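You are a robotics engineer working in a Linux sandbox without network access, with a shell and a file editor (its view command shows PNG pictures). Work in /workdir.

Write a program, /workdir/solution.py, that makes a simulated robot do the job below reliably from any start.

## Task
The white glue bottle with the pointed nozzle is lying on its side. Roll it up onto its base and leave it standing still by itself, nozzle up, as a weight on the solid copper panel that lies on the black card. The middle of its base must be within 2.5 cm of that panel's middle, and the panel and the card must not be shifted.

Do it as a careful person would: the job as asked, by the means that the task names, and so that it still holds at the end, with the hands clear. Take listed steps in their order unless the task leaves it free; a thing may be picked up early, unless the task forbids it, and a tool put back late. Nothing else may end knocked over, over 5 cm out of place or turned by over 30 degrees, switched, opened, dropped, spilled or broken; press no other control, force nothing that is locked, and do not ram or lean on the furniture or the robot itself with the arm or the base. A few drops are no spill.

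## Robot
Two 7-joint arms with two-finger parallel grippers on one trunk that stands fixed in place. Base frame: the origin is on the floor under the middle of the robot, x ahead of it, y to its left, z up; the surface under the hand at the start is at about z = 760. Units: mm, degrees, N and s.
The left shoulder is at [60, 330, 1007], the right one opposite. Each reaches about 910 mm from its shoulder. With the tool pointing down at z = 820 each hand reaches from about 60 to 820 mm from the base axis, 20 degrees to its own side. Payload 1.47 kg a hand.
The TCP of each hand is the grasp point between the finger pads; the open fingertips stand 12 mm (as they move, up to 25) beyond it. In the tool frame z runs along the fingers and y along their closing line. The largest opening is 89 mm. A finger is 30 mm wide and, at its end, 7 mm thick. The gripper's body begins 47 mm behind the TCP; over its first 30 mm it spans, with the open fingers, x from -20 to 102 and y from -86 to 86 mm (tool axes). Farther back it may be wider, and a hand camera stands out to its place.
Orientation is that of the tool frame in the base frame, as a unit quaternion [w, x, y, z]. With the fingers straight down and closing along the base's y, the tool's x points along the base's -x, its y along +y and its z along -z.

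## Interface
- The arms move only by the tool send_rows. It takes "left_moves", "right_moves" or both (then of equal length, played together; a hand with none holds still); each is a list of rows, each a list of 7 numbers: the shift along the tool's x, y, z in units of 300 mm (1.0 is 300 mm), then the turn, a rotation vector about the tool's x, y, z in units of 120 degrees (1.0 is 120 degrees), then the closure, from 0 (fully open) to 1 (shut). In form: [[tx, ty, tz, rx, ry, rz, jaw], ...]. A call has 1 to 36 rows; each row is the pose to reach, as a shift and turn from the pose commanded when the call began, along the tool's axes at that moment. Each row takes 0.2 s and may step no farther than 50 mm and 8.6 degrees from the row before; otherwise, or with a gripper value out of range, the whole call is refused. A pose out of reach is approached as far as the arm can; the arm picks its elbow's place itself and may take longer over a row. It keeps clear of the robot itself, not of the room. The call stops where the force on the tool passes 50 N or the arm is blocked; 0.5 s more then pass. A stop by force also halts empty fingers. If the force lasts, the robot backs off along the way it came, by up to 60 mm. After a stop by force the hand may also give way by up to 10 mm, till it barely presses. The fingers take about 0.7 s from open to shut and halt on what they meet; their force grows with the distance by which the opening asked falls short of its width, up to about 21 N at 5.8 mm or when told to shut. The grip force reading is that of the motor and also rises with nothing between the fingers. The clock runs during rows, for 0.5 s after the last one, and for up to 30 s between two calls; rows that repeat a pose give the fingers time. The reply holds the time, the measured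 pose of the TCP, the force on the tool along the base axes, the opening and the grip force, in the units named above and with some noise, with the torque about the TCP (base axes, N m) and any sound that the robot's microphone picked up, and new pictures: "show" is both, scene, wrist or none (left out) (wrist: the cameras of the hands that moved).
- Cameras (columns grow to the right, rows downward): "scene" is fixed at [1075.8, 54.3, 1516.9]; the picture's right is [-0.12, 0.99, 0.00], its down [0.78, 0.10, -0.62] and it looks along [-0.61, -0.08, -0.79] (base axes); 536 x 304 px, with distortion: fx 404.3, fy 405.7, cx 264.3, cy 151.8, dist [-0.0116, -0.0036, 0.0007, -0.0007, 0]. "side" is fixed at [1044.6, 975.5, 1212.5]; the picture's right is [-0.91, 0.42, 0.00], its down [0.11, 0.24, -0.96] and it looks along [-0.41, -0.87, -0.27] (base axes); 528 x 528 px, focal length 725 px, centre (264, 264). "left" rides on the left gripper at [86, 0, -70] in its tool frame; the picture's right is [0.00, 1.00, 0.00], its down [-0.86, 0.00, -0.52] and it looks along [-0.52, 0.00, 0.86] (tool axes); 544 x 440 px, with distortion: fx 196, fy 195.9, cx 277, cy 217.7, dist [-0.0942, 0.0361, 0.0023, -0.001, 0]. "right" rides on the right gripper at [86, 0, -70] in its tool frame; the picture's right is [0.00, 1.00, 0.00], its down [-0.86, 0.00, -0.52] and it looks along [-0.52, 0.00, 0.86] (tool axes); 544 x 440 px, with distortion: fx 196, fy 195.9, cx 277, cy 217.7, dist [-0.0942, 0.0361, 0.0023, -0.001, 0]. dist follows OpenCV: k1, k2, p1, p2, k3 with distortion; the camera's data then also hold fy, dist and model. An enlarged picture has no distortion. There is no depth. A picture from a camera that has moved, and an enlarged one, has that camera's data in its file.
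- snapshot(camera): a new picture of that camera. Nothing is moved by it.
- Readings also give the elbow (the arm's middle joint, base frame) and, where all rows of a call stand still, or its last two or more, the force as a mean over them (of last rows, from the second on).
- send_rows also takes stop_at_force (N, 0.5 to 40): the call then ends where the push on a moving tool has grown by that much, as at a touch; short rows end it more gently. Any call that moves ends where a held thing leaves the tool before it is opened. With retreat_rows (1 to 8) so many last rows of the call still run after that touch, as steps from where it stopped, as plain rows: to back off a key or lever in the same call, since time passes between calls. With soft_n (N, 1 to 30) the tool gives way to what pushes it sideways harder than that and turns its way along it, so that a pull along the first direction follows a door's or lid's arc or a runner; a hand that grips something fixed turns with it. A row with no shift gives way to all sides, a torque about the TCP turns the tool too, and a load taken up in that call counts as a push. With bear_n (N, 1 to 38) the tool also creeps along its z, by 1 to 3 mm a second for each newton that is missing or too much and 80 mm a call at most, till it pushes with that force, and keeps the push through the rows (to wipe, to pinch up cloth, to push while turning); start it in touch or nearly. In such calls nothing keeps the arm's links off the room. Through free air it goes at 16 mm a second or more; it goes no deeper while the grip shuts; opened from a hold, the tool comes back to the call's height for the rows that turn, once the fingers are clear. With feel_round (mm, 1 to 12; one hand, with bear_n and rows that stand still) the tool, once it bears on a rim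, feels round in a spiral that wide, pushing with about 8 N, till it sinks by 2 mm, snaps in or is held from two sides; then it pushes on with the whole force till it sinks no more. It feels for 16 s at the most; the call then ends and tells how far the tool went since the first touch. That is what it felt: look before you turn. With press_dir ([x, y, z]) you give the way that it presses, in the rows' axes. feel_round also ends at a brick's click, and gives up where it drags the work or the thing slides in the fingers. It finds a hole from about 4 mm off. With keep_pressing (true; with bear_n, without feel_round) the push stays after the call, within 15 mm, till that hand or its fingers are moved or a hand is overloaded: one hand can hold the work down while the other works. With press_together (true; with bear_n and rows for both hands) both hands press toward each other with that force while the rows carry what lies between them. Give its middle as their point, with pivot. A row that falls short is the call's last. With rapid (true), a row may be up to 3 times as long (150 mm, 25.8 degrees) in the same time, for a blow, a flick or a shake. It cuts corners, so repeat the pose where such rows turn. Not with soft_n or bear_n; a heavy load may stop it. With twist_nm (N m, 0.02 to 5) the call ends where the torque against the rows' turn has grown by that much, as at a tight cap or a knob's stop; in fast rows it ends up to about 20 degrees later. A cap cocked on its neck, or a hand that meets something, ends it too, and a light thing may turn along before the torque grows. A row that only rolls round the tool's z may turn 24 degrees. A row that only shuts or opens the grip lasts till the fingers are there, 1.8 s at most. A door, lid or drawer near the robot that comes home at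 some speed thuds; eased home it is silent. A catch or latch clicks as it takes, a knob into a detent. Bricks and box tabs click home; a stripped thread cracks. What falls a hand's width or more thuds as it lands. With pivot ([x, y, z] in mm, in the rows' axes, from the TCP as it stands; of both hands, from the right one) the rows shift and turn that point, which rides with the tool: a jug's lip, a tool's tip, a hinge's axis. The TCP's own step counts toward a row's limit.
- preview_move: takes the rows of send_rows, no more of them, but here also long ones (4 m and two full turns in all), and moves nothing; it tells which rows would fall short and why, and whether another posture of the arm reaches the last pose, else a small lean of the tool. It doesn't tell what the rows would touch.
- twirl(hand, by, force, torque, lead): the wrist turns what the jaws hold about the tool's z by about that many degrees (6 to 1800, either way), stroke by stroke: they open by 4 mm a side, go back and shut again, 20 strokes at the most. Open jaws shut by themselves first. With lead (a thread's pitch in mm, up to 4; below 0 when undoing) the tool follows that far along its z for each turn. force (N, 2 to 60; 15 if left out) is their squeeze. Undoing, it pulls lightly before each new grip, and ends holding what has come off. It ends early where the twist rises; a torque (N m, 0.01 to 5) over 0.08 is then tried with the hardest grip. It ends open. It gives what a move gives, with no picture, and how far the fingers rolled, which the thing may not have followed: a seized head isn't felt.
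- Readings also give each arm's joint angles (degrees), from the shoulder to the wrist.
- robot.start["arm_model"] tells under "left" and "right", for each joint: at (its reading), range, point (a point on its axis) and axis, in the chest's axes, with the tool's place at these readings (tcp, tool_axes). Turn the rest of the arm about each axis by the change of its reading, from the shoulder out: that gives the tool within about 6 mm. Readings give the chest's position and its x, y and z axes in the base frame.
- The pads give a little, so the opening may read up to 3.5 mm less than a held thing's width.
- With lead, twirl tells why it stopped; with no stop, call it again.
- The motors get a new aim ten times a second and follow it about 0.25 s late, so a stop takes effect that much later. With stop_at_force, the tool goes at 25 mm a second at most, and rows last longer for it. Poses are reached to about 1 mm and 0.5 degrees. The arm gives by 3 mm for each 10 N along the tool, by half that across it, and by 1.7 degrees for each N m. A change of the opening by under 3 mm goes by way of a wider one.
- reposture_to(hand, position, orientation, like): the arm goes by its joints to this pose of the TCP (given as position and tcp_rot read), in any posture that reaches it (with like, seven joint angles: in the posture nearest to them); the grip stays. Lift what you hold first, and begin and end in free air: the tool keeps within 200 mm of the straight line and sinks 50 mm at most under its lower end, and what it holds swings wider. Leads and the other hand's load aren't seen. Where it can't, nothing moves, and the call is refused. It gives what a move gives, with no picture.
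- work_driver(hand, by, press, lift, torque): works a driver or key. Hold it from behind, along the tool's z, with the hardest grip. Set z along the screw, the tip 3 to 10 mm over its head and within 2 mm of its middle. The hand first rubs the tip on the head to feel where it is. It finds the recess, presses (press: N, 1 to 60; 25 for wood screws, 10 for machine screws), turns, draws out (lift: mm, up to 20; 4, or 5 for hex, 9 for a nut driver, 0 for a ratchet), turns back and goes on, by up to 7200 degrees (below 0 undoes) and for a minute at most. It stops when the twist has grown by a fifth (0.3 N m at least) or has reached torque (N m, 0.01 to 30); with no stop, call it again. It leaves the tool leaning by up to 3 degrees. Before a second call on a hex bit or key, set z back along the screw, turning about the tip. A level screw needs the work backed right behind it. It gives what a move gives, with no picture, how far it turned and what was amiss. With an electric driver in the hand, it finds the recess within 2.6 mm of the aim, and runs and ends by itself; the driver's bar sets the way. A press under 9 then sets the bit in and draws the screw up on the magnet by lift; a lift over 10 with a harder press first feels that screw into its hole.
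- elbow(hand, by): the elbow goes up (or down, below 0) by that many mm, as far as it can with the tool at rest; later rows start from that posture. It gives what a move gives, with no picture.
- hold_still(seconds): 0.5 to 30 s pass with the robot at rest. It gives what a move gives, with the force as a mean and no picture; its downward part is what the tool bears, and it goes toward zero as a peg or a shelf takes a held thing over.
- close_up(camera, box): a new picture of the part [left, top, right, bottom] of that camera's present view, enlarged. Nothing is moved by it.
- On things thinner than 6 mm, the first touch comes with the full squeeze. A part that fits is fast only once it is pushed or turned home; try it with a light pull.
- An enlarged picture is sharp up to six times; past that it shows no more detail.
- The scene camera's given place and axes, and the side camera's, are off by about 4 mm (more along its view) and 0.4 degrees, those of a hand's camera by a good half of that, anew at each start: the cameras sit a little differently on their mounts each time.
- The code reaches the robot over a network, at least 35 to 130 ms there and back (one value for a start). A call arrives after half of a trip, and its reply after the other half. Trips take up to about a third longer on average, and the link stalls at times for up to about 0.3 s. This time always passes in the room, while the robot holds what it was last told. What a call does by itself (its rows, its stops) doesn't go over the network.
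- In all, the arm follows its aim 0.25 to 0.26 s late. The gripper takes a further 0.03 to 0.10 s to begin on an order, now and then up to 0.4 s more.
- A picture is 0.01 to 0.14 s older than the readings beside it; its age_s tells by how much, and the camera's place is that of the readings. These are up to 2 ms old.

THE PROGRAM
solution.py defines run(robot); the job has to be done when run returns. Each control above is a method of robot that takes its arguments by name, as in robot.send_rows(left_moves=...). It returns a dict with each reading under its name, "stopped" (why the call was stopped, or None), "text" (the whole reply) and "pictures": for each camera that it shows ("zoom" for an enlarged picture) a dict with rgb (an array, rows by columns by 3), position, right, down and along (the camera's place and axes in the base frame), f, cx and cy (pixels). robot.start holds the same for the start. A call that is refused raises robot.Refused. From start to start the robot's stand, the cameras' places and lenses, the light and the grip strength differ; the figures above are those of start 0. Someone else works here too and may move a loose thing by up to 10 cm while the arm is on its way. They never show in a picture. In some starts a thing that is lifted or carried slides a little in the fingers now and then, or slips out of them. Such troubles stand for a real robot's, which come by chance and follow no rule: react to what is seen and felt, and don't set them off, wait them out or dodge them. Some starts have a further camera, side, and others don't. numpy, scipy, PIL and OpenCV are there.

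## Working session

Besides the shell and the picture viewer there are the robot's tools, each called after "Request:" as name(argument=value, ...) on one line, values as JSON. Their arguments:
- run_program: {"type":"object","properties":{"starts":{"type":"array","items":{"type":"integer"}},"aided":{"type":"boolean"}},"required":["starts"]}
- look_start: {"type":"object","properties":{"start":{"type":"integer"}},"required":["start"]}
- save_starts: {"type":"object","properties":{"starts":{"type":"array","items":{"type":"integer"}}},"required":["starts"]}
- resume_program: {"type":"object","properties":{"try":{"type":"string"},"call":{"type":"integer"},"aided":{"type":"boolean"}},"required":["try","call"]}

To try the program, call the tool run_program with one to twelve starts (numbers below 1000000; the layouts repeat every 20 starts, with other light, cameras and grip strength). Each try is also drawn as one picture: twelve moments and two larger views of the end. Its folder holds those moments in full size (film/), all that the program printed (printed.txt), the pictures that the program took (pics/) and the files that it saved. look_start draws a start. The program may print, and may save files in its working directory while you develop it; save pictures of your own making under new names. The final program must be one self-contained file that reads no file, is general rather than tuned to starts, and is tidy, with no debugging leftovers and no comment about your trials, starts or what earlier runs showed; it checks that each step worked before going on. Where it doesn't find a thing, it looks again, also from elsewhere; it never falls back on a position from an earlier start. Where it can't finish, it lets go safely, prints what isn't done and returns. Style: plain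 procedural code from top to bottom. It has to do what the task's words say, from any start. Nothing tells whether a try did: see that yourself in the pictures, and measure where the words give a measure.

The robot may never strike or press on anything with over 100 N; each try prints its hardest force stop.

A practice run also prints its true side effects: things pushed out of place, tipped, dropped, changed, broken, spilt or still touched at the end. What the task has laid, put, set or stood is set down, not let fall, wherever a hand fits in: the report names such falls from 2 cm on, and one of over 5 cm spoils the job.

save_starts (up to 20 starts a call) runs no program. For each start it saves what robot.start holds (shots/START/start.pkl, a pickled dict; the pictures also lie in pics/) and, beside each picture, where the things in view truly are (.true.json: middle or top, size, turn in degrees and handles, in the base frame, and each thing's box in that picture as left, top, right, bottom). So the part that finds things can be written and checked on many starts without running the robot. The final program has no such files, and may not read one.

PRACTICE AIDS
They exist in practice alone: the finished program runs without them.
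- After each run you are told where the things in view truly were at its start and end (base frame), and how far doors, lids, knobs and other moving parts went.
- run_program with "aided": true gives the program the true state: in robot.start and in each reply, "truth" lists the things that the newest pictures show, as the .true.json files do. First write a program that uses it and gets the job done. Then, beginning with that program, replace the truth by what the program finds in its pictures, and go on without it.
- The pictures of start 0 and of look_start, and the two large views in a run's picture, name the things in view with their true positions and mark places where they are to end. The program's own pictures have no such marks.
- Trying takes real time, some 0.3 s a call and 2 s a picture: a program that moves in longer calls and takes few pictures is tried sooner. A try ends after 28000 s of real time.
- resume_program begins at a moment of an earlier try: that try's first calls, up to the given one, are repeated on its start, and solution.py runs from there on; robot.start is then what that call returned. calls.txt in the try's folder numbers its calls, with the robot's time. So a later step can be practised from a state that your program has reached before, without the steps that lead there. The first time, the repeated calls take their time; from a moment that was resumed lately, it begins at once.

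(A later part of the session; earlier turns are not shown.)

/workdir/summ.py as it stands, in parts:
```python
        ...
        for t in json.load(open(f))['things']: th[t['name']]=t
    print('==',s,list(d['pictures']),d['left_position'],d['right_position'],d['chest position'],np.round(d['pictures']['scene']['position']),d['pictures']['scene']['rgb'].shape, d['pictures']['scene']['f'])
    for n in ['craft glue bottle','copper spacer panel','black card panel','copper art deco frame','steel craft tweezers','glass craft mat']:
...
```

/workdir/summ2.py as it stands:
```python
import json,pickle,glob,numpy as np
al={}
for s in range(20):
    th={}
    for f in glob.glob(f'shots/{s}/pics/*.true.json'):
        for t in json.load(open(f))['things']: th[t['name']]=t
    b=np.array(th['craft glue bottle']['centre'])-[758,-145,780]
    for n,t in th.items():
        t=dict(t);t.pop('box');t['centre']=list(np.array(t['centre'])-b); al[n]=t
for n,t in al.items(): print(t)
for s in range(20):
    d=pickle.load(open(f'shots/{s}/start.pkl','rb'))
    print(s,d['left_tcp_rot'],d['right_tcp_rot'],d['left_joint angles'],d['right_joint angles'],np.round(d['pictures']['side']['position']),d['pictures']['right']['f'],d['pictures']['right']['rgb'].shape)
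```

View /tmp/m_side.png

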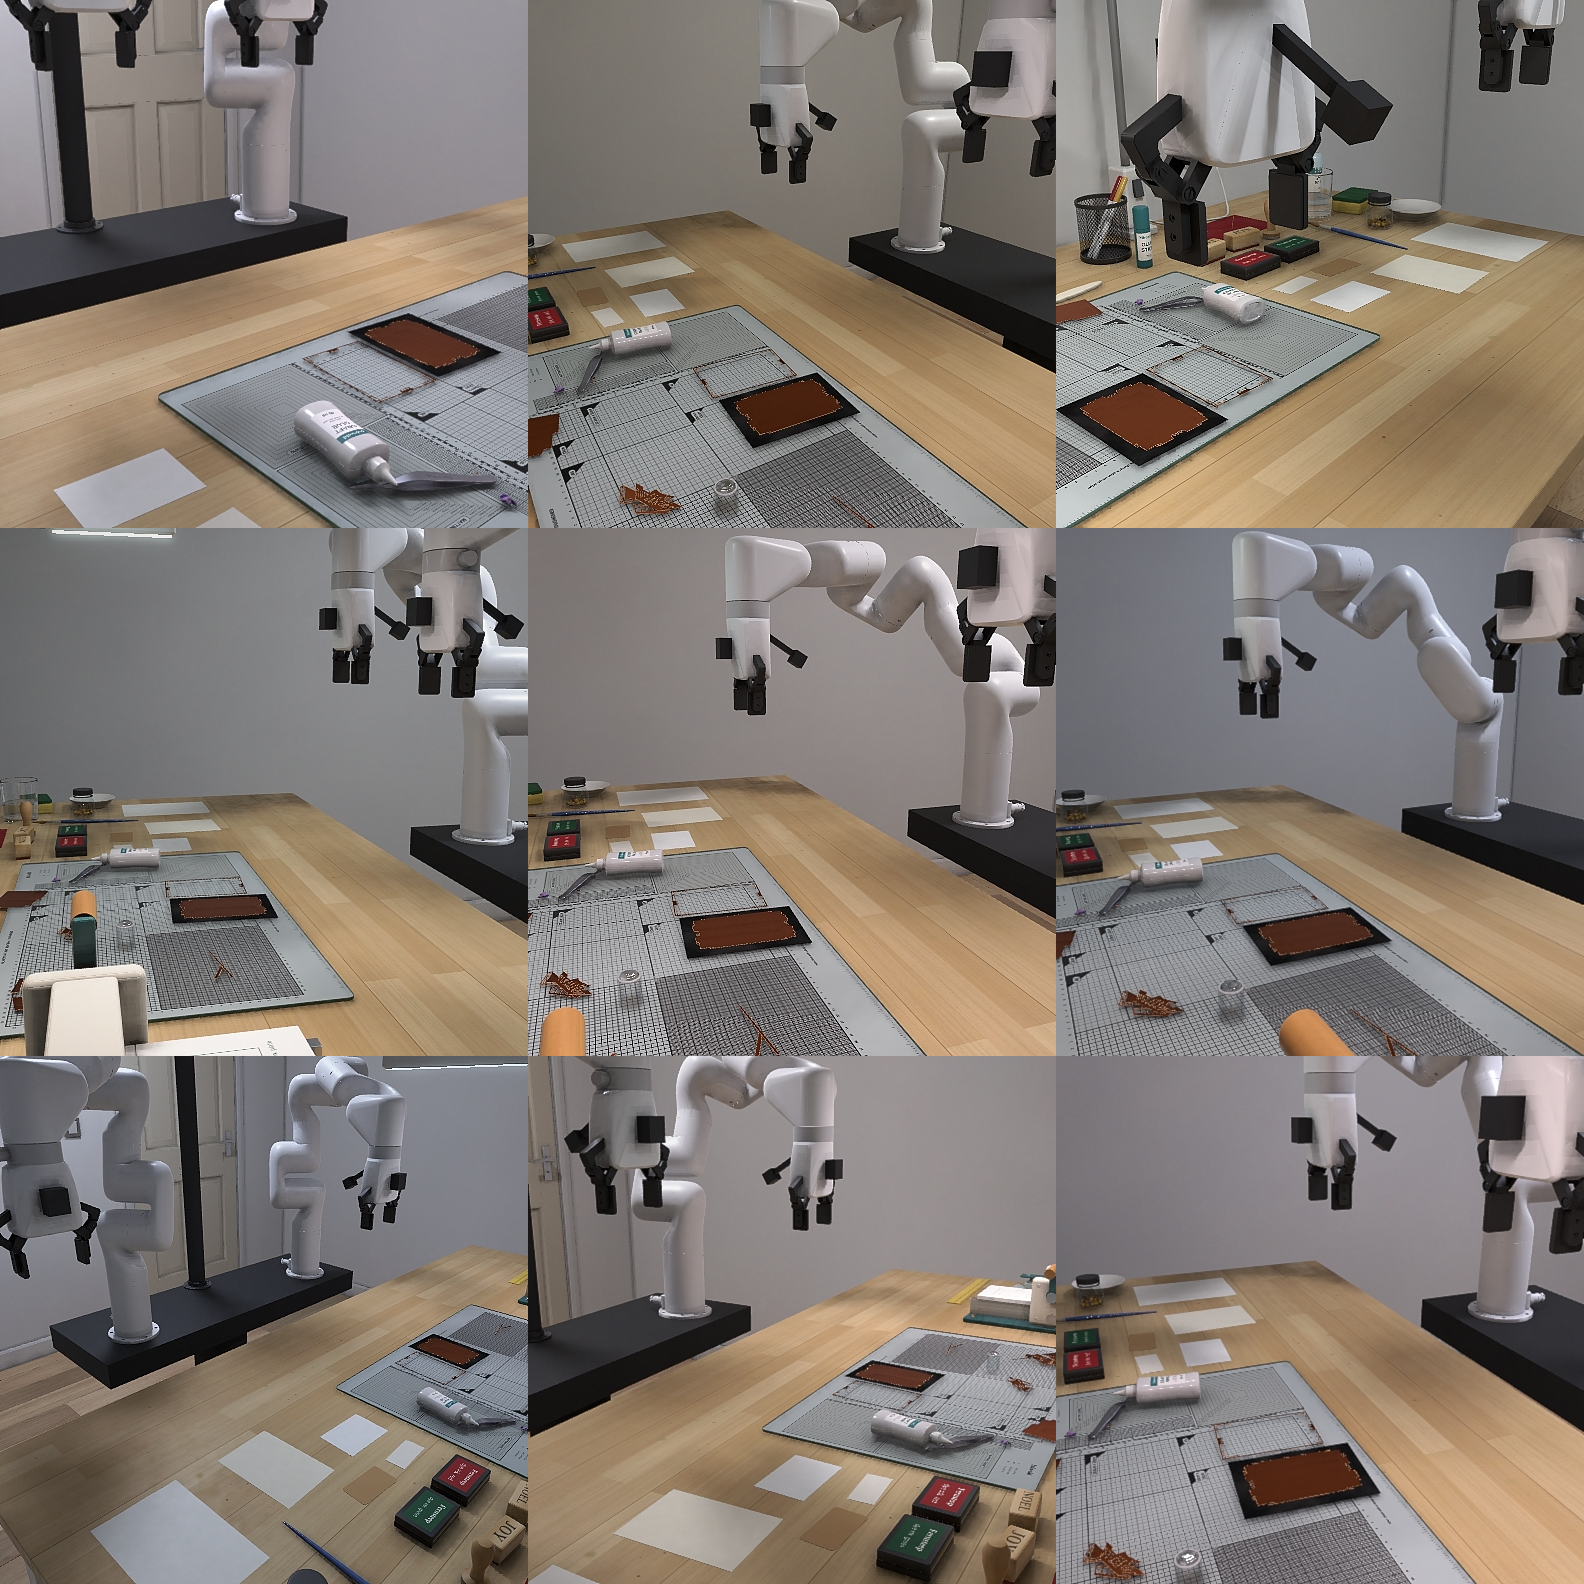

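View /tmp/m_right.png

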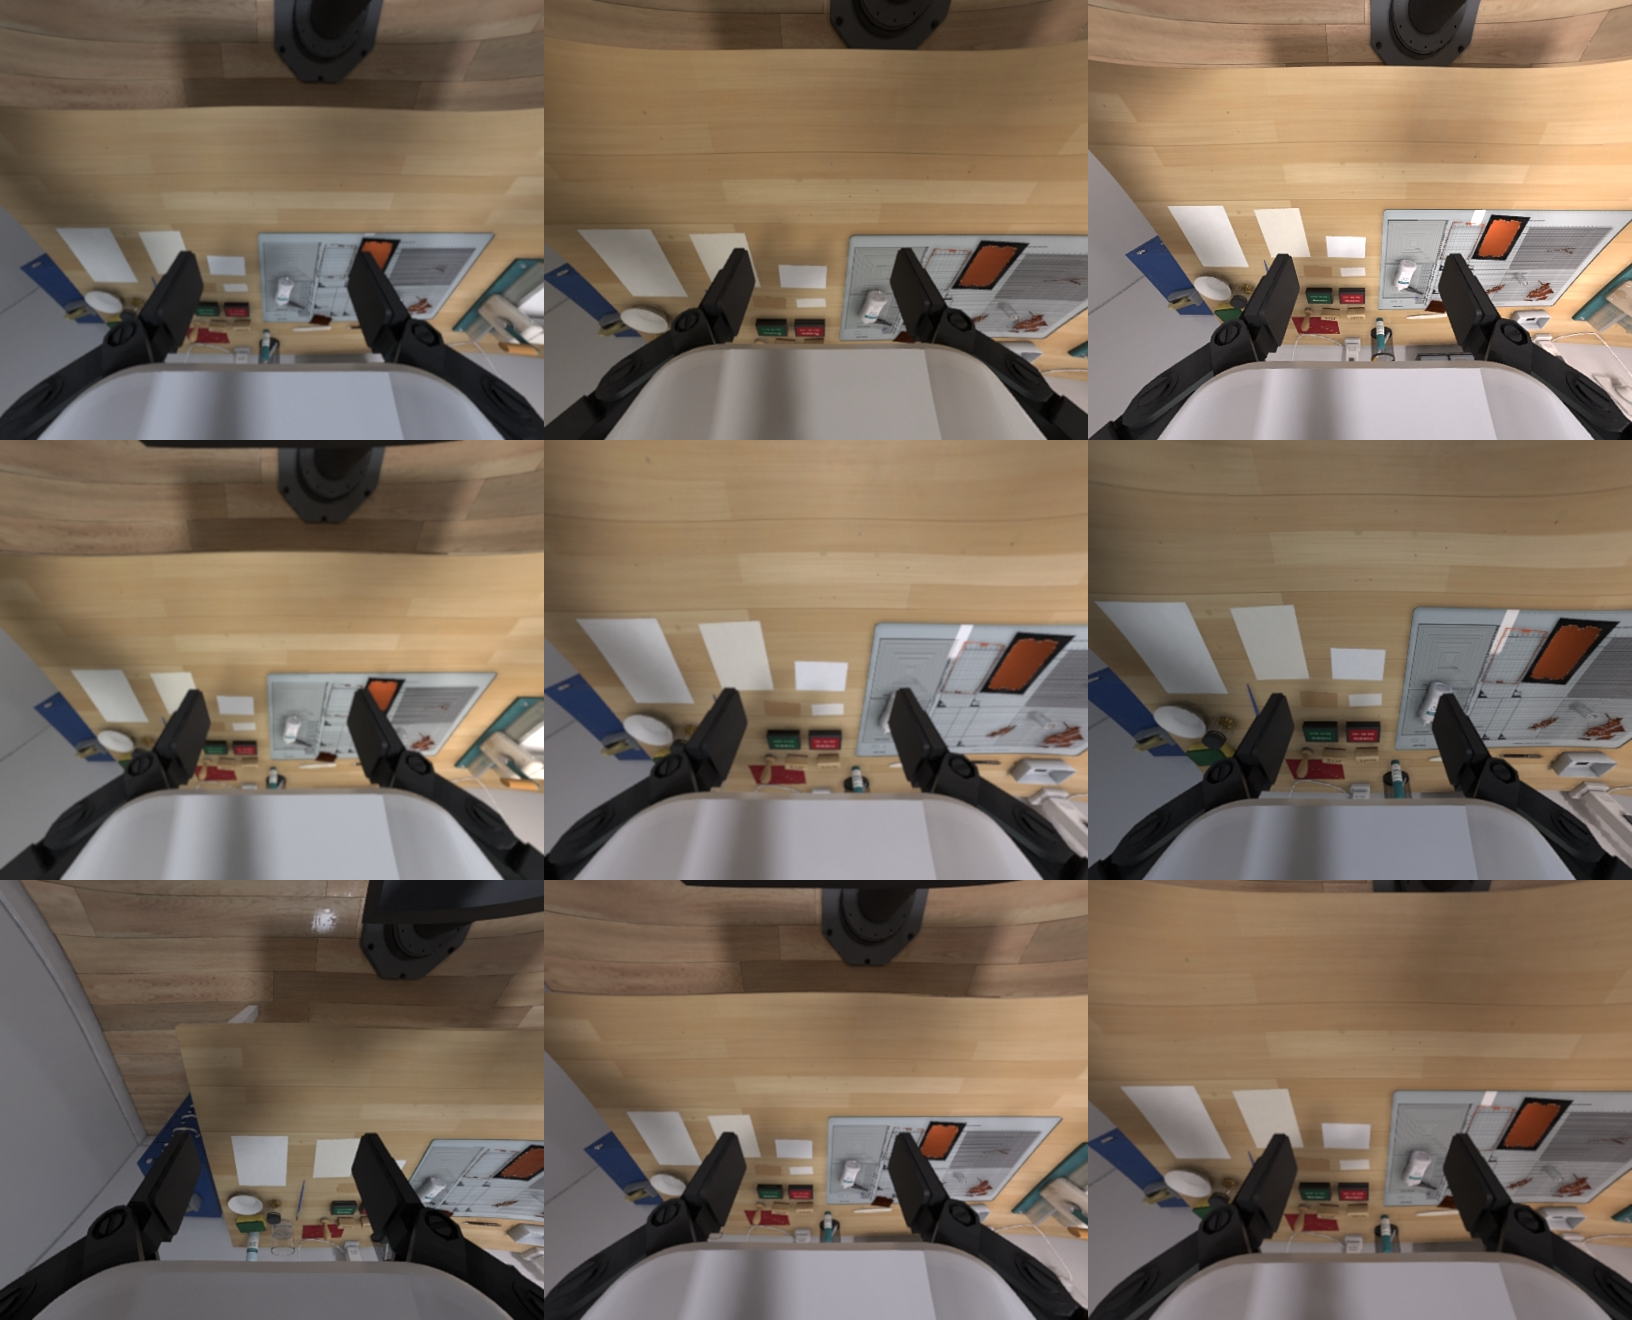

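```bash
cd /workdir; sed -i "s/t.pop('box')/t.pop('box',None)/" summ2.py; python3 summ2.py | sed 's/np.float64//g'
```

```text
{'name': 'craft glue bottle', 'centre': [(758.0), (-145.0), (780.0)], 'size': [44.0, 32.0, 114.0], 'yaw': -99.0, 'tilt': 90, 'foot_top_z': [764.0, 797.0]}
{'name': 'copper spacer panel', 'centre': [(637.0), (95.0), (766.0)], 'size': [78.0, 117.0, 0.0], 'yaw': -93.0, 'tilt': 0, 'foot_top_z': [765.0, 766.0]}
{'name': 'white background panel', 'centre': [(665.0), (-300.0), (760.0)], 'size': [100.0, 70.0, 0.0], 'yaw': -92.0, 'tilt': 0, 'foot_top_z': [760.0, 760.0]}
{'name': 'copper art deco frame', 'centre': [(646.0), (-4.0), (765.0)], 'size': [83.0, 121.0, 0.0], 'yaw': -95.0, 'tilt': 0, 'foot_top_z': [765.0, 765.0]}
{'name': 'cream greeting label', 'centre': [(755.0), (-285.0), (760.0)], 'size': [70.0, 34.0, 0.0], 'yaw': -87.0, 'tilt': 0, 'foot_top_z': [760.0, 760.0]}
{'name': 'black card panel', 'centre': [(637.0), (97.0), (765.0)], 'size': [104.0, 143.0, 0.0], 'yaw': -94.0, 'tilt': 0, 'foot_top_z': [765.0, 765.0]}
{'name': 'cream card base', 'centre': [(625.0), (-455.0), (760.0)], 'size': [110.0, 150.0, 0.0], 'yaw': -88.0, 'tilt': 0, 'foot_top_z': [760.0, 760.0]}
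{'name': 'long copper strip', 'centre': [(674.0), (288.0), (765.0)], 'size': [80.0, 3.0, 1.0], 'yaw': 100.0, 'tilt': 0, 'foot_top_z': [765.0, 766.0]}
{'name': 'tweezer leg', 'centre': [(818.0), (-118.0), (771.0)], 'moves': 'turns', 'axis': [0.85, -0.53, 0.0], 'pivot': [891.0, -81.0, 767.0], 'now': -0.0, 'shut_open': [0.0, 4.0]}
{'name': 'steel craft tweezers', 'centre': [(816.0), (-122.0), (768.0)], 'size': [120.0, 13.0, 5.0], 'yaw': -122.0, 'tilt': 0, 'foot_top_z': [765.0, 771.0]}
{'name': 'kraft gift tag', 'centre': [(755.0), (-385.0), (760.0)], 'size': [80.0, 44.0, 0.0], 'yaw': -94.0, 'tilt': 0, 'foot_top_z': [760.0, 760.0]}
{'name': 'short copper strip', 'centre': [(680.0), (312.0), (766.0)], 'size': [35.0, 4.0, 2.0], 'yaw': 68.0, 'tilt': 1, 'foot_top_z': [765.0, 767.0]}
{'name': 'glass craft mat', 'centre': [(741.0), (97.0), (762.0)], 'size': [610.0, 380.0, 5.0], 'yaw': -90.0, 'tilt': 0, 'foot_top_z': [760.0, 765.0]}
{'name': 'red ink pad lid', 'centre': [(850.0), (-290.0), (774.0)], 'size': [80.0, 56.0, 11.0], 'yaw': -90.0, 'tilt': 0, 'foot_top_z': [769.0, 780.0]}
{'name': 'red ink pad', 'centre': [(850.0), (-290.0), (767.0)], 'size': [80.0, 56.0, 15.0], 'yaw': -90.0, 'tilt': 0, 'foot_top_z': [760.0, 775.0]}
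{'name': 'clear glue cap', 'centre': [(777.0), (211.0), (781.0)], 'size': [24.0, 23.0, 33.0], 'yaw': -90.0, 'tilt': 0, 'foot_top_z': [765.0, 798.0]}
{'name': 'short lamp head', 'centre': [(758.0), (-275.0), (1336.0)], 'handles': [[746.0, -275.0, 1336.0]], 'moves': 'turns', 'axis': [1.0, 0.0, 0.0], 'pivot': [908.0, -275.0, 1337.0], 'now': 0.0, 'shut_open': [-60.0, 60.0]}
{'name': 'green ink pad lid', 'centre': [(850.0), (-390.0), (774.0)], 'size': [80.0, 56.0, 11.0], 'yaw': -90.0, 'tilt': 0, 'foot_top_z': [769.0, 780.0]}
{'name': 'green ink pad', 'centre': [(850.0), (-390.0), (767.0)], 'size': [80.0, 56.0, 15.0], 'yaw': -90.0, 'tilt': 0, 'foot_top_z': [760.0, 775.0]}
0 [0.0, 0.0, 1.0, 0.0] [0.0, 0.0, 1.0, 0.0] [38.9, -17.1, -14.4, 117.4, -4.3, 79.2, -154.1] [76.5, -11.4, -53.2, 123.0, -10.1, 64.3, -151.6] [1045.  976. 1212.] 196.0 (440, 544, 3)
1 [0.0, 0.0, 1.0, 0.0] [0.0, 0.0, 1.0, 0.0] [42.2, -14.6, -4.4, 114.8, -1.1, 79.7, -141.8] [78.9, -33.4, -44.7, 118.3, -22.8, 87.1, -139.3] [1168. -584. 1112.] 196.0 (440, 544, 3)
2 [0.0, 0.0, 1.0, 0.0] [0.0, 0.0, 1.0, 0.0] [39.6, -15.2, -14.1, 117.3, -3.7, 77.4, -153.2] [81.3, -23.2, -64.3, 124.5, -22.6, 67.7, -152.1] [1002.  607. 1175.] 196.0 (440, 544, 3)
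3 [0.0, 0.0, 1.0, 0.0] [0.0, 0.0, 1.0, 0.0] [99.6, -21.8, -74.2, 116.3, -22.2, 71.3, -146.1] [-66.1, 26.1, 91.9, 111.9, -27.7, 71.2, -144.5] [  78. -902. 1299.] 196.0 (440, 544, 3)
4 [0.0, 0.0, 1.0, 0.0] [0.0, 0.0, 1.0, 0.0] [26.9, -4.1, 3.0, 118.7, 0.2, 65.4, -150.2] [88.2, -35.6, -60.7, 123.4, -31.3, 77.9, -140.0] [ 901.  963. 1211.] 196.0 (440, 544, 3)
5 [0.0, 0.0, 1.0, 0.0] [0.001, 0.001, 1.0, 0.0] [39.5, -14.9, -14.2, 121.4, -3.8, 73.1, -153.2] [84.3, -24.7, -49.1, 114.0, -18.6, 83.1, -139.7] [ 988. -615. 1224.] 196.0 (440, 544, 3)
6 [0.0, 0.0, 1.0, 0.0] [0.0, 0.0, 1.0, 0.0] [39.7, -11.9, -13.3, 122.2, -2.9, 69.5, -152.3] [94.1, -47.1, -52.9, 115.5, -36.0, 96.1, -132.3] [ 112.  486. 1146.] 196.0 (440, 544, 3)
7 [0.0, 0.0, 1.0, 0.0] [0.002, 0.001, 1.0, 0.0] [42.6, -15.5, -5.1, 115.4, -1.4, 80.0, -142.1] [77.5, -37.6, -43.3, 120.1, -24.9, 89.2, -138.8] [ 859. 1016. 1104.] 196.0 (440, 544, 3)
8 [0.0, 0.0, 1.0, 0.0] [0.0, 0.001, 1.0, 0.0] [39.7, -12.7, -13.6, 121.8, -3.1, 70.6, -152.6] [95.8, -47.5, -66.1, 119.7, -42.5, 85.7, -137.0] [ 994.  605. 1099.] 196.0 (440, 544, 3)
9 [0.0, 0.0, 1.0, 0.0] [0.001, 0.001, 1.0, 0.0] [39.4, -15.2, -14.3, 121.9, -3.9, 72.8, -153.3] [-68.2, 23.6, 93.4, 112.9, -25.1, 70.4, -145.6] [1073.  919. 1253.] 196.0 (440, 544, 3)
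10 [0.0, 0.0, 1.0, 0.0] [0.0, 0.001, 1.0, 0.0] [31.6, -6.5, -2.7, 117.4, -0.3, 69.1, -150.9] [77.8, -36.9, -46.3, 126.6, -26.1, 81.7, -138.0] [1084.  554. 1050.] 196.0 (440, 544, 3)
11 [0.0, 0.0, 1.0, 0.0] [0.0, 0.0, 1.0, 0.0] [78.8, -25.3, -55.7, 124.0, -21.8, 72.1, -147.2] [77.5, -37.0, -43.6, 120.5, -24.6, 88.3, -139.0] [ 1106. -1025.  1189.] 196.0 (440, 544, 3)
12 [0.0, 0.0, 1.0, 0.0] [0.0, 0.0, 1.0, 0.0] [39.5, -15.0, -14.3, 121.0, -3.8, 73.6, -153.2] [89.4, -37.4, -63.3, 121.9, -33.5, 79.2, -141.1] [ 821.  630. 1150.] 196.0 (440, 544, 3)
13 [0.0, 0.0, 1.0, 0.0] [0.0, 0.001, 1.0, 0.0] [39.5, -14.6, -13.7, 114.6, -3.5, 79.6, -153.1] [107.6, -41.9, -87.1, 101.4, -42.2, 83.4, -152.5] [ 846.  684. 1088.] 196.0 (440, 544, 3)
14 [0.0, 0.0, 1.0, 0.0] [0.001, 0.0, 1.0, 0.0] [38.3, -18.7, -15.6, 127.2, -5.2, 70.9, -154.8] [82.3, -28.3, -47.5, 116.2, -20.6, 84.1, -139.3] [ 996.  998. 1316.] 196.0 (440, 544, 3)
15 [0.0, 0.0, 1.0, 0.0] [0.0, 0.0, 1.0, 0.0] [39.7, -12.3, -13.4, 121.8, -3.0, 70.1, -152.4] [60.6, -25.1, -22.5, 121.2, -9.4, 82.3, -138.7] [1142.  543. 1075.] 196.0 (440, 544, 3)
16 [0.0, 0.0, 1.0, 0.0] [0.0, 0.0, 1.0, 0.0] [39.9, -13.8, -13.9, 117.9, -3.4, 75.6, -152.7] [-56.5, 39.7, 83.3, 93.6, -39.8, 82.9, -149.3] [ 966.  642. 1052.] 196.0 (440, 544, 3)
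17 [0.0, 0.0, 1.0, 0.0] [0.0, 0.001, 1.0, 0.0] [69.5, -23.4, -39.9, 121.2, -15.1, 77.6, -144.7] [77.2, -37.7, -45.7, 126.6, -26.2, 82.6, -138.2] [ 817. -756. 1111.] 196.0 (440, 544, 3)
18 [0.0, 0.0, 1.0, 0.0] [0.001, 0.001, 1.0, 0.0] [40.0, -12.6, -13.5, 118.7, -3.0, 73.5, -152.3] [80.6, -31.7, -46.9, 120.5, -22.8, 83.0, -138.7] [ 820. -740. 1125.] 196.0 (440, 544, 3)
19 [0.0, 0.0, 1.0, 0.0] [0.0, 0.0, 1.0, 0.0] [39.5, -12.8, -13.6, 123.1, -3.2, 69.3, -152.7] [-53.9, -15.5, 7.9, 118.1, 2.2, 77.2, 133.2] [1112. -918. 1296.] 196.0 (440, 544, 3)
```

```bash
mkdir -p /workdir/dev; cd /workdir/dev; cat > kin.py <<'E'
import numpy as np,pickle
from scipy.spatial.transform import Rotation as Rot
from scipy.optimize import least_squares
def load(s): return pickle.load(open(f'/workdir/shots/{s}/start.pkl','rb'))
def fk(m,q,chest=np.array([0,0,1007.])):
    R=np.eye(3);t=np.zeros(3);pts=[];axs=[]
    for i in range(7):
        p=np.array(m['point'][i]);a=np.array(m['axis'][i]);a=a/np.linalg.norm(a)
        pts.append(R@p+t+chest);axs.append(R@a)
        Ri=Rot.from_rotvec(a*np.radians(q[i]-m['at'][i])).as_matrix()
        t=t+R@(p-Ri@p);R=R@Ri
    return R@np.array(m['tcp'])+t+chest,R@np.array(m['tool_axes']).T,np.array(pts),np.array(axs)
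def ik(m,p,R,q0,it=60):
    q=np.array(q0,float);lo,hi=np.array(m['range']).T
    for k in range(it):
        pp,RR,pts,axs=fk(m,q)
        e=np.r_[p-pp,200*Rot.from_matrix(R@RR.T).as_rotvec()]
        if np.linalg.norm(e)<.3:break
        J=np.vstack([np.cross(axs,pp-pts).T,200*axs.T])
        dq=np.degrees(J.T@np.linalg.solve(J@J.T+100*np.eye(6),e))
        dq*=min(1,10/np.abs(dq).max())
        q=np.clip(q+dq,lo+1,hi-1)
    return q,np.linalg.norm(e)
def tool(yaw,lean):
    # lean>0: fingers point toward the heading
    return (Rot.from_euler('z',yaw,degrees=True)*Rot.from_euler('y',180-lean,degrees=True)).as_matrix()
if __name__=='__main__':
    np.set_printoptions(precision=0,suppress=True,linewidth=200)
    for s in (0,3,19):
        d=load(s);m=d['arm_model']['right'];print('start',s,m['at'])
        for name,p,yaw,leans in [('near',(740,-142,794),-9,(-20,-10,0,10,20)),('far',(790,-142,794),-9,(0,10,15,20,25)),('stage',(480,-140,790),-9,(15,0,-30,-45,-50)),('place',(687,95,820),-9,(45,)),('place',(687,95,820),10,(45,))]:
            q=m['at']
            for l in leans:
                q,e=ik(m,np.array(p,float),tool(yaw,l),q)
                print(name,l,round(e,1),q,fk(m,q)[2][[3,4,6]].ravel())
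E
python3 kin.py
```

```text
start 0 [76.55, -11.42, -53.17, 122.98, -10.13, 64.29, -151.62]
near -20 42.7 [  12.   74.    4.   28.    4.   91. -157.] [ 349. -266. 1039.  691. -188. 1047.  740. -163.  937.]
near -10 15.3 [  13.   74.    4.   28.    0.   86. -156.] [ 347. -259. 1039.  688. -173. 1047.  748. -151.  941.]
near 0 0.2 [  15.   62.    2.   50.   -2.   68. -155.] [ 334. -257. 1099.  667. -163. 1041.  740. -142.  944.]
near 10 0.2 [  17.   52.   -1.   71.   -5.   48. -151.] [ 311. -254. 1147.  627. -161. 1026.  714. -138.  942.]
near 20 0.0 [  21.   47.   -5.   85.  -10.   31. -145.] [ 294. -245. 1171.  592. -162. 1005.  689. -134.  935.]
far 0 20.4 [  15.   76.   -4.   25.    4.   76. -157.] [ 348. -255. 1025.  688. -168. 1036.  766. -149.  943.]
far 10 0.2 [  18.   68.   -7.   42.    2.   61. -156.] [ 339. -245. 1068.  676. -155. 1025.  764. -138.  942.]
far 15 0.0 [  20.   61.   -8.   56.    1.   49. -154.] [ 327. -239. 1102.  656. -154. 1015.  752. -136.  939.]
far 20 0.0 [  23.   58.  -10.   65.   -1.   40. -152.] [ 317. -233. 1121.  639. -154. 1003.  739. -134.  935.]
far 25 0.0 [  25.   55.  -13.   73.   -2.   31. -149.] [ 309. -226. 1132.  622. -155.  990.  727. -132.  930.]
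stage 15 0.0 [  75.   17.  -46.  141.    9.   15. -148.] [ 128. -225. 1277.  349. -161. 1012.  442. -134.  935.]
stage 0 0.1 [  60.   19.  -36.  130.   19.   36. -160.] [ 154. -228. 1270.  405. -154. 1037.  480. -140.  940.]
stage -30 0.1 [  42.   37.  -29.  101.   29.   78. -171.] [ 234. -207. 1215.  536. -161. 1041.  554. -152.  920.]
stage -45 0.0 [  33.   49.  -25.   83.   31.   98. -171.] [ 282. -211. 1165.  598. -170. 1018.  585. -157.  896.]
stage -50 0.0 [  30.   53.  -24.   77.   32.  104. -171.] [ 297. -215. 1145.  617. -174. 1006.  593. -158.  886.]
place 45 0.0 [  74.   66.  -51.   79.   12.   24. -124.] [ 178.  -71. 1094.  475.   65.  965.  582.  111.  926.]
place 45 0.0 [  68.   59.  -39.   88.   23.    5. -157.] [ 194.  -92. 1125.  472.   26.  945.  583.   77.  926.]
start 3 [-66.14, 26.07, 91.88, 111.89, -27.65, 71.22, -144.46]
near -20 42.8 [   9.   75.   18.   27.  -10.   92. -154.] [ 350. -269. 1035.  692. -190. 1047.  740. -161.  937.]
near -10 15.3 [  13.   74.    6.   27.   -2.   86. -156.] [ 348. -260. 1036.  688. -174. 1047.  748. -151.  941.]
near 0 0.0 [  13.   62.    4.   50.   -4.   68. -154.] [ 335. -260. 1098.  667. -164. 1041.  740. -142.  944.]
near 10 0.2 [  15.   52.    2.   71.   -8.   48. -150.] [ 313. -259. 1147.  628. -163. 1026.  714. -138.  942.]
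near 20 0.0 [  19.   46.   -3.   84.  -13.   32. -143.] [ 296. -251. 1171.  593. -164. 1005.  689. -134.  935.]
far 0 20.8 [  11.   74.   12.   29.  -12.   75. -154.] [ 348. -261. 1036.  688. -173. 1036.  765. -149.  943.]
far 10 0.3 [  12.   68.   10.   41.  -15.   62. -150.] [ 344. -262. 1066.  678. -163. 1026.  764. -138.  942.]
far 15 0.0 [  11.   61.    9.   56.  -18.   50. -146.] [ 335. -266. 1101.  660. -164. 1016.  752. -136.  939.]
far 20 0.1 [  12.   57.    7.   65.  -21.   41. -143.] [ 327. -266. 1121.  643. -166. 1005.  739. -134.  935.]
far 25 0.1 [  14.   55.    3.   72.  -24.   33. -138.] [ 321. -262. 1134.  629. -168.  994.  727. -132.  930.]
stage 15 0.1 [ -31.   21.   55.  137.  -58.   29. -100.] [ 198. -362. 1269.  393. -202. 1025.  442. -134.  935.]
stage 0 0.2 [ -35.   31.   60.  128.  -40.   43. -118.] [ 227. -392. 1246.  434. -201. 1037.  480. -140.  940.]
stage -30 0.0 [ -28.   51.   57.  101.  -25.   76. -132.] [ 297. -407. 1170.  549. -208. 1029.  554. -152.  920.]
stage -45 0.0 [ -22.   61.   54.   84.  -19.   93. -135.] [ 328. -392. 1122.  606. -214. 1003.  585. -157.  896.]
stage -50 0.0 [ -20.   65.   53.   78.  -17.   99. -136.] [ 336. -384. 1103.  624. -216.  991.  593. -158.  886.]
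place 45 0.2 [ 20.  58.  35.  73. -89.  54. -80.] [ 306. -210. 1125.  512.   47. 1003.  582.  111.  926.]
place 45 0.0 [ 12.  55.  35.  81. -95.  36. -90.] [ 313. -247. 1140.  528.  -10.  995.  583.   77.  926.]
start 19 [-53.91, -15.46, 7.92, 118.11, 2.16, 77.22, 133.24]
near -20 109.2 [ 13.  74.   2.  27.   4.  92. 174.] [ 348. -263. 1038.  690. -182. 1048.  739. -159.  937.]
near -10 92.2 [ 19.  74. -20.  28.  22.  87. 174.] [ 345. -250. 1039.  686. -166. 1047.  747. -150.  941.]
near 0 36.0 [ 40.  81. -76.  46.  74.  86. 174.] [ 316. -182. 1041.  664. -136. 1041.  740. -142.  944.]
near 10 10.4 [ 54.  84. -84.  67.  83.  77. 174.] [ 273. -124. 1032.  624. -120. 1024.  714. -138.  942.]
near 20 0.0 [ 63.  86. -85.  79.  88.  66. 173.] [ 238.  -92. 1021.  588. -108. 1000.  689. -134.  935.]
far 0 96.3 [ 17.  80. -12.  18.  12.  79. 174.] [ 348. -256. 1008.  686. -163. 1036.  765. -146.  943.]
far 10 101.6 [ 16.  88. -33.   4.  29.  79. 174.] [ 351. -277.  972.  675. -154. 1025.  765. -138.  942.]
far 15 528.3 [-32. 117. -16.  -2.  55. 127. 174.] [ 254. -469.  829.  557. -629.  751.  566. -543.  664.]
far 20 614.7 [-46. 117. -24.  -2.  56. 116. 174.] [ 212. -516.  831.  475. -734.  750.  507. -675.  647.]
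far 25 616.9 [-50. 117. -16.  -2.  70.  98. 174.] [ 201. -522.  829.  438. -770.  751.  524. -735.  670.]
stage 15 0.3 [-76. -43. 108. 136.  63.  33. 174.] [  58. -112. 1210.  346. -111. 1009.  442. -134.  935.]
stage 0 0.3 [-86. -46. 107. 126.  58.  55. 174.] [  95. -105. 1199.  407. -120. 1037.  480. -140.  940.]
stage -30 0.3 [-114.  -56.  116.   98.   53.   94.  174.] [ 206. -115. 1152.  538. -141. 1042.  554. -152.  920.]
stage -45 0.5 [-126.  -66.  118.   80.   56.  114.  174.] [ 260. -131. 1102.  601. -151. 1018.  585. -157.  896.]
stage -50 0.4 [-129.  -71.  116.   74.   59.  122.  174.] [ 277. -139. 1079.  620. -154. 1007.  593. -158.  886.]
place 45 116.3 [ -96. -101.   85.   73.   83.   50.  174.] [141. -48. 955. 462.  95. 947. 582. 111. 926.]
place 45 2.1 [-100.  -74.  120.   82.   72.   19.  174.] [ 153.  -53. 1064.  461.   62.  941.  583.   77.  926.]
```

```bash
cd /workdir; cat > solution.py <<'E'
import pickle, os
import numpy as np
from scipy.spatial.transform import Rotation as Rot

def tool(yaw, lean):
    return Rot.from_euler('z', yaw, degrees=True) * Rot.from_euler('y', 180 - lean, degrees=True)

def run(robot):
    print(os.getcwd(), [k for k in robot.start])
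    st = {'r': robot.start}
    shots = {}
    def pose():
        r = st['r']; w, x, y, z = r['right_tcp_rot']
        return np.array(r['right_position']), Rot.from_quat([x, y, z, w])
    def rows_to(p, R, jaw, mm=30, deg=6):
        p0, R0 = pose()
        d = R0.inv().apply(np.array(p) - p0); w = np.degrees((R0.inv() * R).as_rotvec())
        n = int(max(1, np.ceil(np.linalg.norm(d) / mm), np.ceil(np.linalg.norm(w) / deg)))
        return [list(map(float, np.r_[d * k / n / 300, w * k / n / 120, jaw])) for k in range(1, n + 1)]
    def go(p, R, jaw, mm=30, deg=6, **kw):
        r = robot.send_rows(right_moves=rows_to(p, R, jaw, mm, deg), **kw)
        st['r'] = r
        print('GO', np.round(p), '\n', r['text'])
        return r
    def proj(c, P):
        v = np.array(P) - c['position']
        z = v @ c['along']
        return c['cx'] + c['f'] * (v @ c['right']) / z, c['cy'] + c['f'] * (v @ c['down']) / z, z
    def zoom(name, cam, P, size):
        c = robot.snapshot(camera=cam)['pictures'][cam]
        u, v, z = proj(c, P); h = size * c['f'] / z
        H, W = c['rgb'].shape[:2]
        box = [int(max(0, u - h)), int(max(0, v - h)), int(min(W, u + h)), int(min(H, v + h))]
        r = robot.close_up(camera=cam, box=box)
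        z = r['pictures']['zoom']
        print(name, box, r['text'], {k: (v.shape if k == 'rgb' else v) for k, v in z.items()}, list(r))
        shots[name] = (c, z, r.get('truth'))
    tr = robot.start['truth']
    things = {t['name']: t for t in (tr['things'] if isinstance(tr, dict) else tr)}
    b = np.array(things['craft glue bottle']['centre']); pn = np.array(things['copper spacer panel']['centre'])
    zoom('scene_b', 'scene', b, 80)
    zoom('side_b', 'side', b, 70)
    print(robot.preview_move(right_moves=rows_to(b + [-15, 0, 14], tool(-9, -20), 0))) 
    print(robot.preview_move(right_moves=rows_to(b + [-15, 0, 14], tool(-9, 10), 0))) 
    r = robot.reposture_to(hand='right', position=[520, -100, 930], orientation=[float(x) for x in np.roll(tool(-9, 0).as_quat(), 1)], like=[30, 20, -5, 115, 0, 50, -150])
    print(r['text']); st['r'] = r
    go([600, -50, 920], tool(-9, 10), 0, show='both')
    zoom('w1', 'right', b, 80)
    zoom('w1p', 'right', pn, 100)
    go(b + [-15, 2, 110], tool(-9, 10), 0, show='both')
    zoom('w2', 'right', b, 70)
    go(b + [-15, 2, 50], tool(-9, 10), 0, show='both')
    zoom('w3', 'right', b, 65)
    go(b + [-15, 2, 14], tool(-9, 10), 0, show='both', stop_at_force=5)
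    p, R = pose()
    go(p, R, 1.0, show='both')
    st['r'] = robot.hold_still(seconds=1); print(st['r']['text'])
    go(p + [0, 0, 25], R, 1.0, show='both')
    st['r'] = robot.hold_still(seconds=1); print(st['r']['text'])
    go([470, -140, p[2] + 25], R, 1.0, show='both')
    go([470, -140, p[2] - 12], R, 1.0, show='both', stop_at_force=2, mm=4)
    p, R = pose()
    go(p, R, 0.0, show='both')
    go(p + [0, 0, 40], R, 0.0, show='both')
    b2 = np.array([485, -142, 776])
    zoom('w4', 'right', b2, 65)
    go(p + [20, -3, 40], tool(-9, -45), 0.0, show='both')
    zoom('w5', 'right', b2, 65)
    go(p + [10, -1.5, 1], tool(-9, -45), 0.0, show='both', stop_at_force=5)
    p, R = pose()
    go(p, R, 1.0, show='both')
    zoom('w6', 'right', b2, 65)
    go(p + [0, 0, 50], R, 1.0, show='both')
    go(p + [0, 0, 70], tool(-9, 45), 1.0, show='both')
    st['r'] = robot.hold_still(seconds=1); print(st['r']['text'])
    go([pn[0] - 12, pn[1], p[2] + 70], tool(-9, 45), 1.0, show='both')
    go([pn[0] - 12, pn[1], p[2] + 10], tool(-9, 45), 1.0, show='both', stop_at_force=2, mm=4)
    p, R = pose()
    go(p, R, 0.0, show='both')
    go(p + R.apply([0, 0, -90]), R, 0.0, show='both')
    zoom('w7', 'right', pn + [0, 0, 55], 75)
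    zoom('side7', 'side', pn + [0, 0, 55], 75)
    pickle.dump(shots, open('shots.pkl', 'wb'))
E
```

```text
(no output)
```

Request:
run_program(starts=[0], aided=true)

```text
start 0: the program ran to its end; ended at 46 s after 47 calls; force stops 0; side effects: none; picture: runs/002_start0/film.png
truly, at the start (base frame, mm): craft glue bottle middle [758.0, -145.0, 780.0], turned -99.0 degrees; copper spacer panel middle [637.0, 95.0, 766.0], turned -93.0 degrees; white background panel middle [665.0, -300.0, 760.0], turned -92.0 degrees; copper art deco frame middle [646.0, -4.0, 765.0], turned -95.0 degrees; cream greeting label middle [755.0, -285.0, 760.0], turned -87.0 degrees; black card panel middle [637.0, 97.0, 765.0], turned -94.0 degrees; cream card base middle [625.0, -455.0, 760.0], turned -88.0 degrees; long copper strip middle [674.0, 288.0, 765.0], turned 100.0 degrees; tweezer leg middle [818.0, -118.0, 771.0], turned to -0.0 degrees (shut 0.0, open 4.0); steel craft tweezers middle [816.0, -122.0, 768.0], turned -122.0 degrees; kraft gift tag middle [755.0, -385.0, 760.0], turned -94.0 degrees; short copper strip middle [680.0, 312.0, 766.0], turned 68.0 degrees; glass craft mat middle [741.0, 97.0, 762.0], turned -90.0 degrees; red ink pad lid middle [850.0, -290.0, 774.0], turned -90.0 degrees; red ink pad middle [850.0, -290.0, 767.0], turned -90.0 degrees
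truly, at the end (base frame, mm): craft glue bottle middle [696.0, -128.0, 780.0], turned -82.0 degrees; copper spacer panel middle [637.0, 95.0, 766.0], turned -93.0 degrees; black card panel middle [637.0, 97.0, 765.0], turned -94.0 degrees; copper art deco frame middle [646.0, -4.0, 765.0], turned -95.0 degrees; glass craft mat middle [741.0, 97.0, 762.0], turned -90.0 degrees; long copper strip middle [674.0, 288.0, 765.0], turned 100.0 degrees; clear glue cap middle [777.0, 211.0, 781.0], turned -90.0 degrees; short copper strip middle [680.0, 312.0, 766.0], turned 68.0 degrees; copper tree base middle [830.0, 160.0, 766.0], turned -63.0 degrees; wide copper tree tier middle [835.0, 172.0, 765.0], turned -30.0 degrees; copper tree top middle [852.0, 144.0, 765.0], turned -63.0 degrees; copper offcut middle [813.0, 305.0, 766.0], turned 70.0 degrees; tweezer leg middle [818.0, -118.0, 771.0], turned to -0.0 degrees (shut 0.0, open 4.0); steel craft tweezers middle [816.0, -122.0, 768.0], turned -122.0 degrees; copper offcut middle [839.0, 299.0, 767.0], turned -95.0 degrees; copper offcut middle [832.0, 316.0, 765.0], turned 90.0 degrees
truly, parts that move: tweezer leg turns from 0 (shut) to 4 (open) degrees: -0 at the start, -0 to -0 on the way, -0 at the end
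: [-0.3, -0.2, 0.4]
left_mean force: [0.33, 0.1, 0.08]
left_wrist_torque: [-0.05, -0.04, 0.02]
left_width: 88.9
left_finger_force: 0.1
left_joint angles: [38.9, -17.1, -14.3, 117.4, -4.2, 79.2, -154.1]
left_elbow: [39.1, 364.8, 1298.6]
right_position: [624.2, 93.8, 798.5]
right_tcp_rot: [0.383, 0.069, 0.921, -0.032]
right_wrist_force: [0.1, -0.2, -0.1]
right_mean force: [0.02, -0.24, 0.21]
right_wrist_torque: [-0.02, -0.02, 0.0]
right_width: 88.7
right_finger_force: 0.0
right_joint angles: [37.9, 46.5, 7.9, 87.6, -75.3, 40.7, -70.9]
right_elbow: [250.5, -170.5, 1170.6]
right joints allow a turn about the tool's z of: [320.0, -100.0]
chest position: [0.0, -0.1, 1006.9]
chest axes: [[1.0, 0.0, 0.0], [0.0, 1.0, 0.0], [0.0, 0.0, 1.0]]
GO [561. 104. 861.] 
 time_s: 45.8
left_position: [425.3, 182.0, 1067.3]
left_tcp_rot: [0.0, 0.0, 1.0, 0.0]
left_wrist_force: [0.7, 0.3, 0.6]
left_wrist_torque: [0.01, 0.0, -0.02]
left_width: 88.9
left_finger_force: 0.0
left_joint angles: [38.9, -17.1, -14.4, 117.3, -4.2, 79.2, -154.1]
left_elbow: [39.1, 364.8, 1298.6]
right_position: [586.0, 98.6, 836.4]
right_tcp_rot: [0.384, 0.073, 0.92, -0.032]
right_wrist_force: [-0.3, 0.3, 0.4]
right_wrist_torque: [0.02, 0.01, -0.03]
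right_width: 88.7
right_finger_force: 0.0
right_joint angles: [39.5, 38.5, 9.6, 94.9, -73.4, 43.7, -70.0]
right_elbow: [227.1, -180.1, 1203.3]
right hand out of reach, approached as far as the arm can: row 2 (row 2: the arm would meet the other arm; short by 5.0 mm and 0.0 degrees)
right joints allow a turn about the tool's z of: [120.0, -100.0]
chest position: [0.0, -0.1, 1006.9]
chest axes: [[1.0, 0.0, 0.0], [0.0, 1.0, 0.0], [0.0, 0.0, 1.0]]
w7 [188, 166, 374, 352] 2.27 times; it has an f, cx and cy of its own {'position': array([477.6, 117.1, 825.4]), 'right': array([ 0.1577,  0.9875, -0.0031]), 'down': array([ 0.2314, -0.0339,  0.9722]), 'along': array([ 0.96  , -0.1541, -0.2338]), 'f': 444.9, 'cx': 261.6, 'cy': 121.4, 'age_s': 0.05, 'rgb': (442, 544, 3)} ['stopped', 'text', '2.27 times; it has an f, cx and cy of its own', 'truth', 'pictures']
side7 [210, 293, 315, 398] 5.03 times; it has an f, cx and cy of its own {'position': array([1044.6,  975.5, 1212.5]), 'right': array([-0.9069,  0.4213,  0.    ]), 'down': array([ 0.1128,  0.2428, -0.9635]), 'along': array([-0.4059, -0.8738, -0.2677]), 'f': 3647.4, 'cx': 271.5, 'cy': -145.8, 'age_s': 0.041, 'rgb': (528, 528, 3)} ['stopped', 'text', '5.03 times; it has an f, cx and cy of its own', 'truth', 'pictures']
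```

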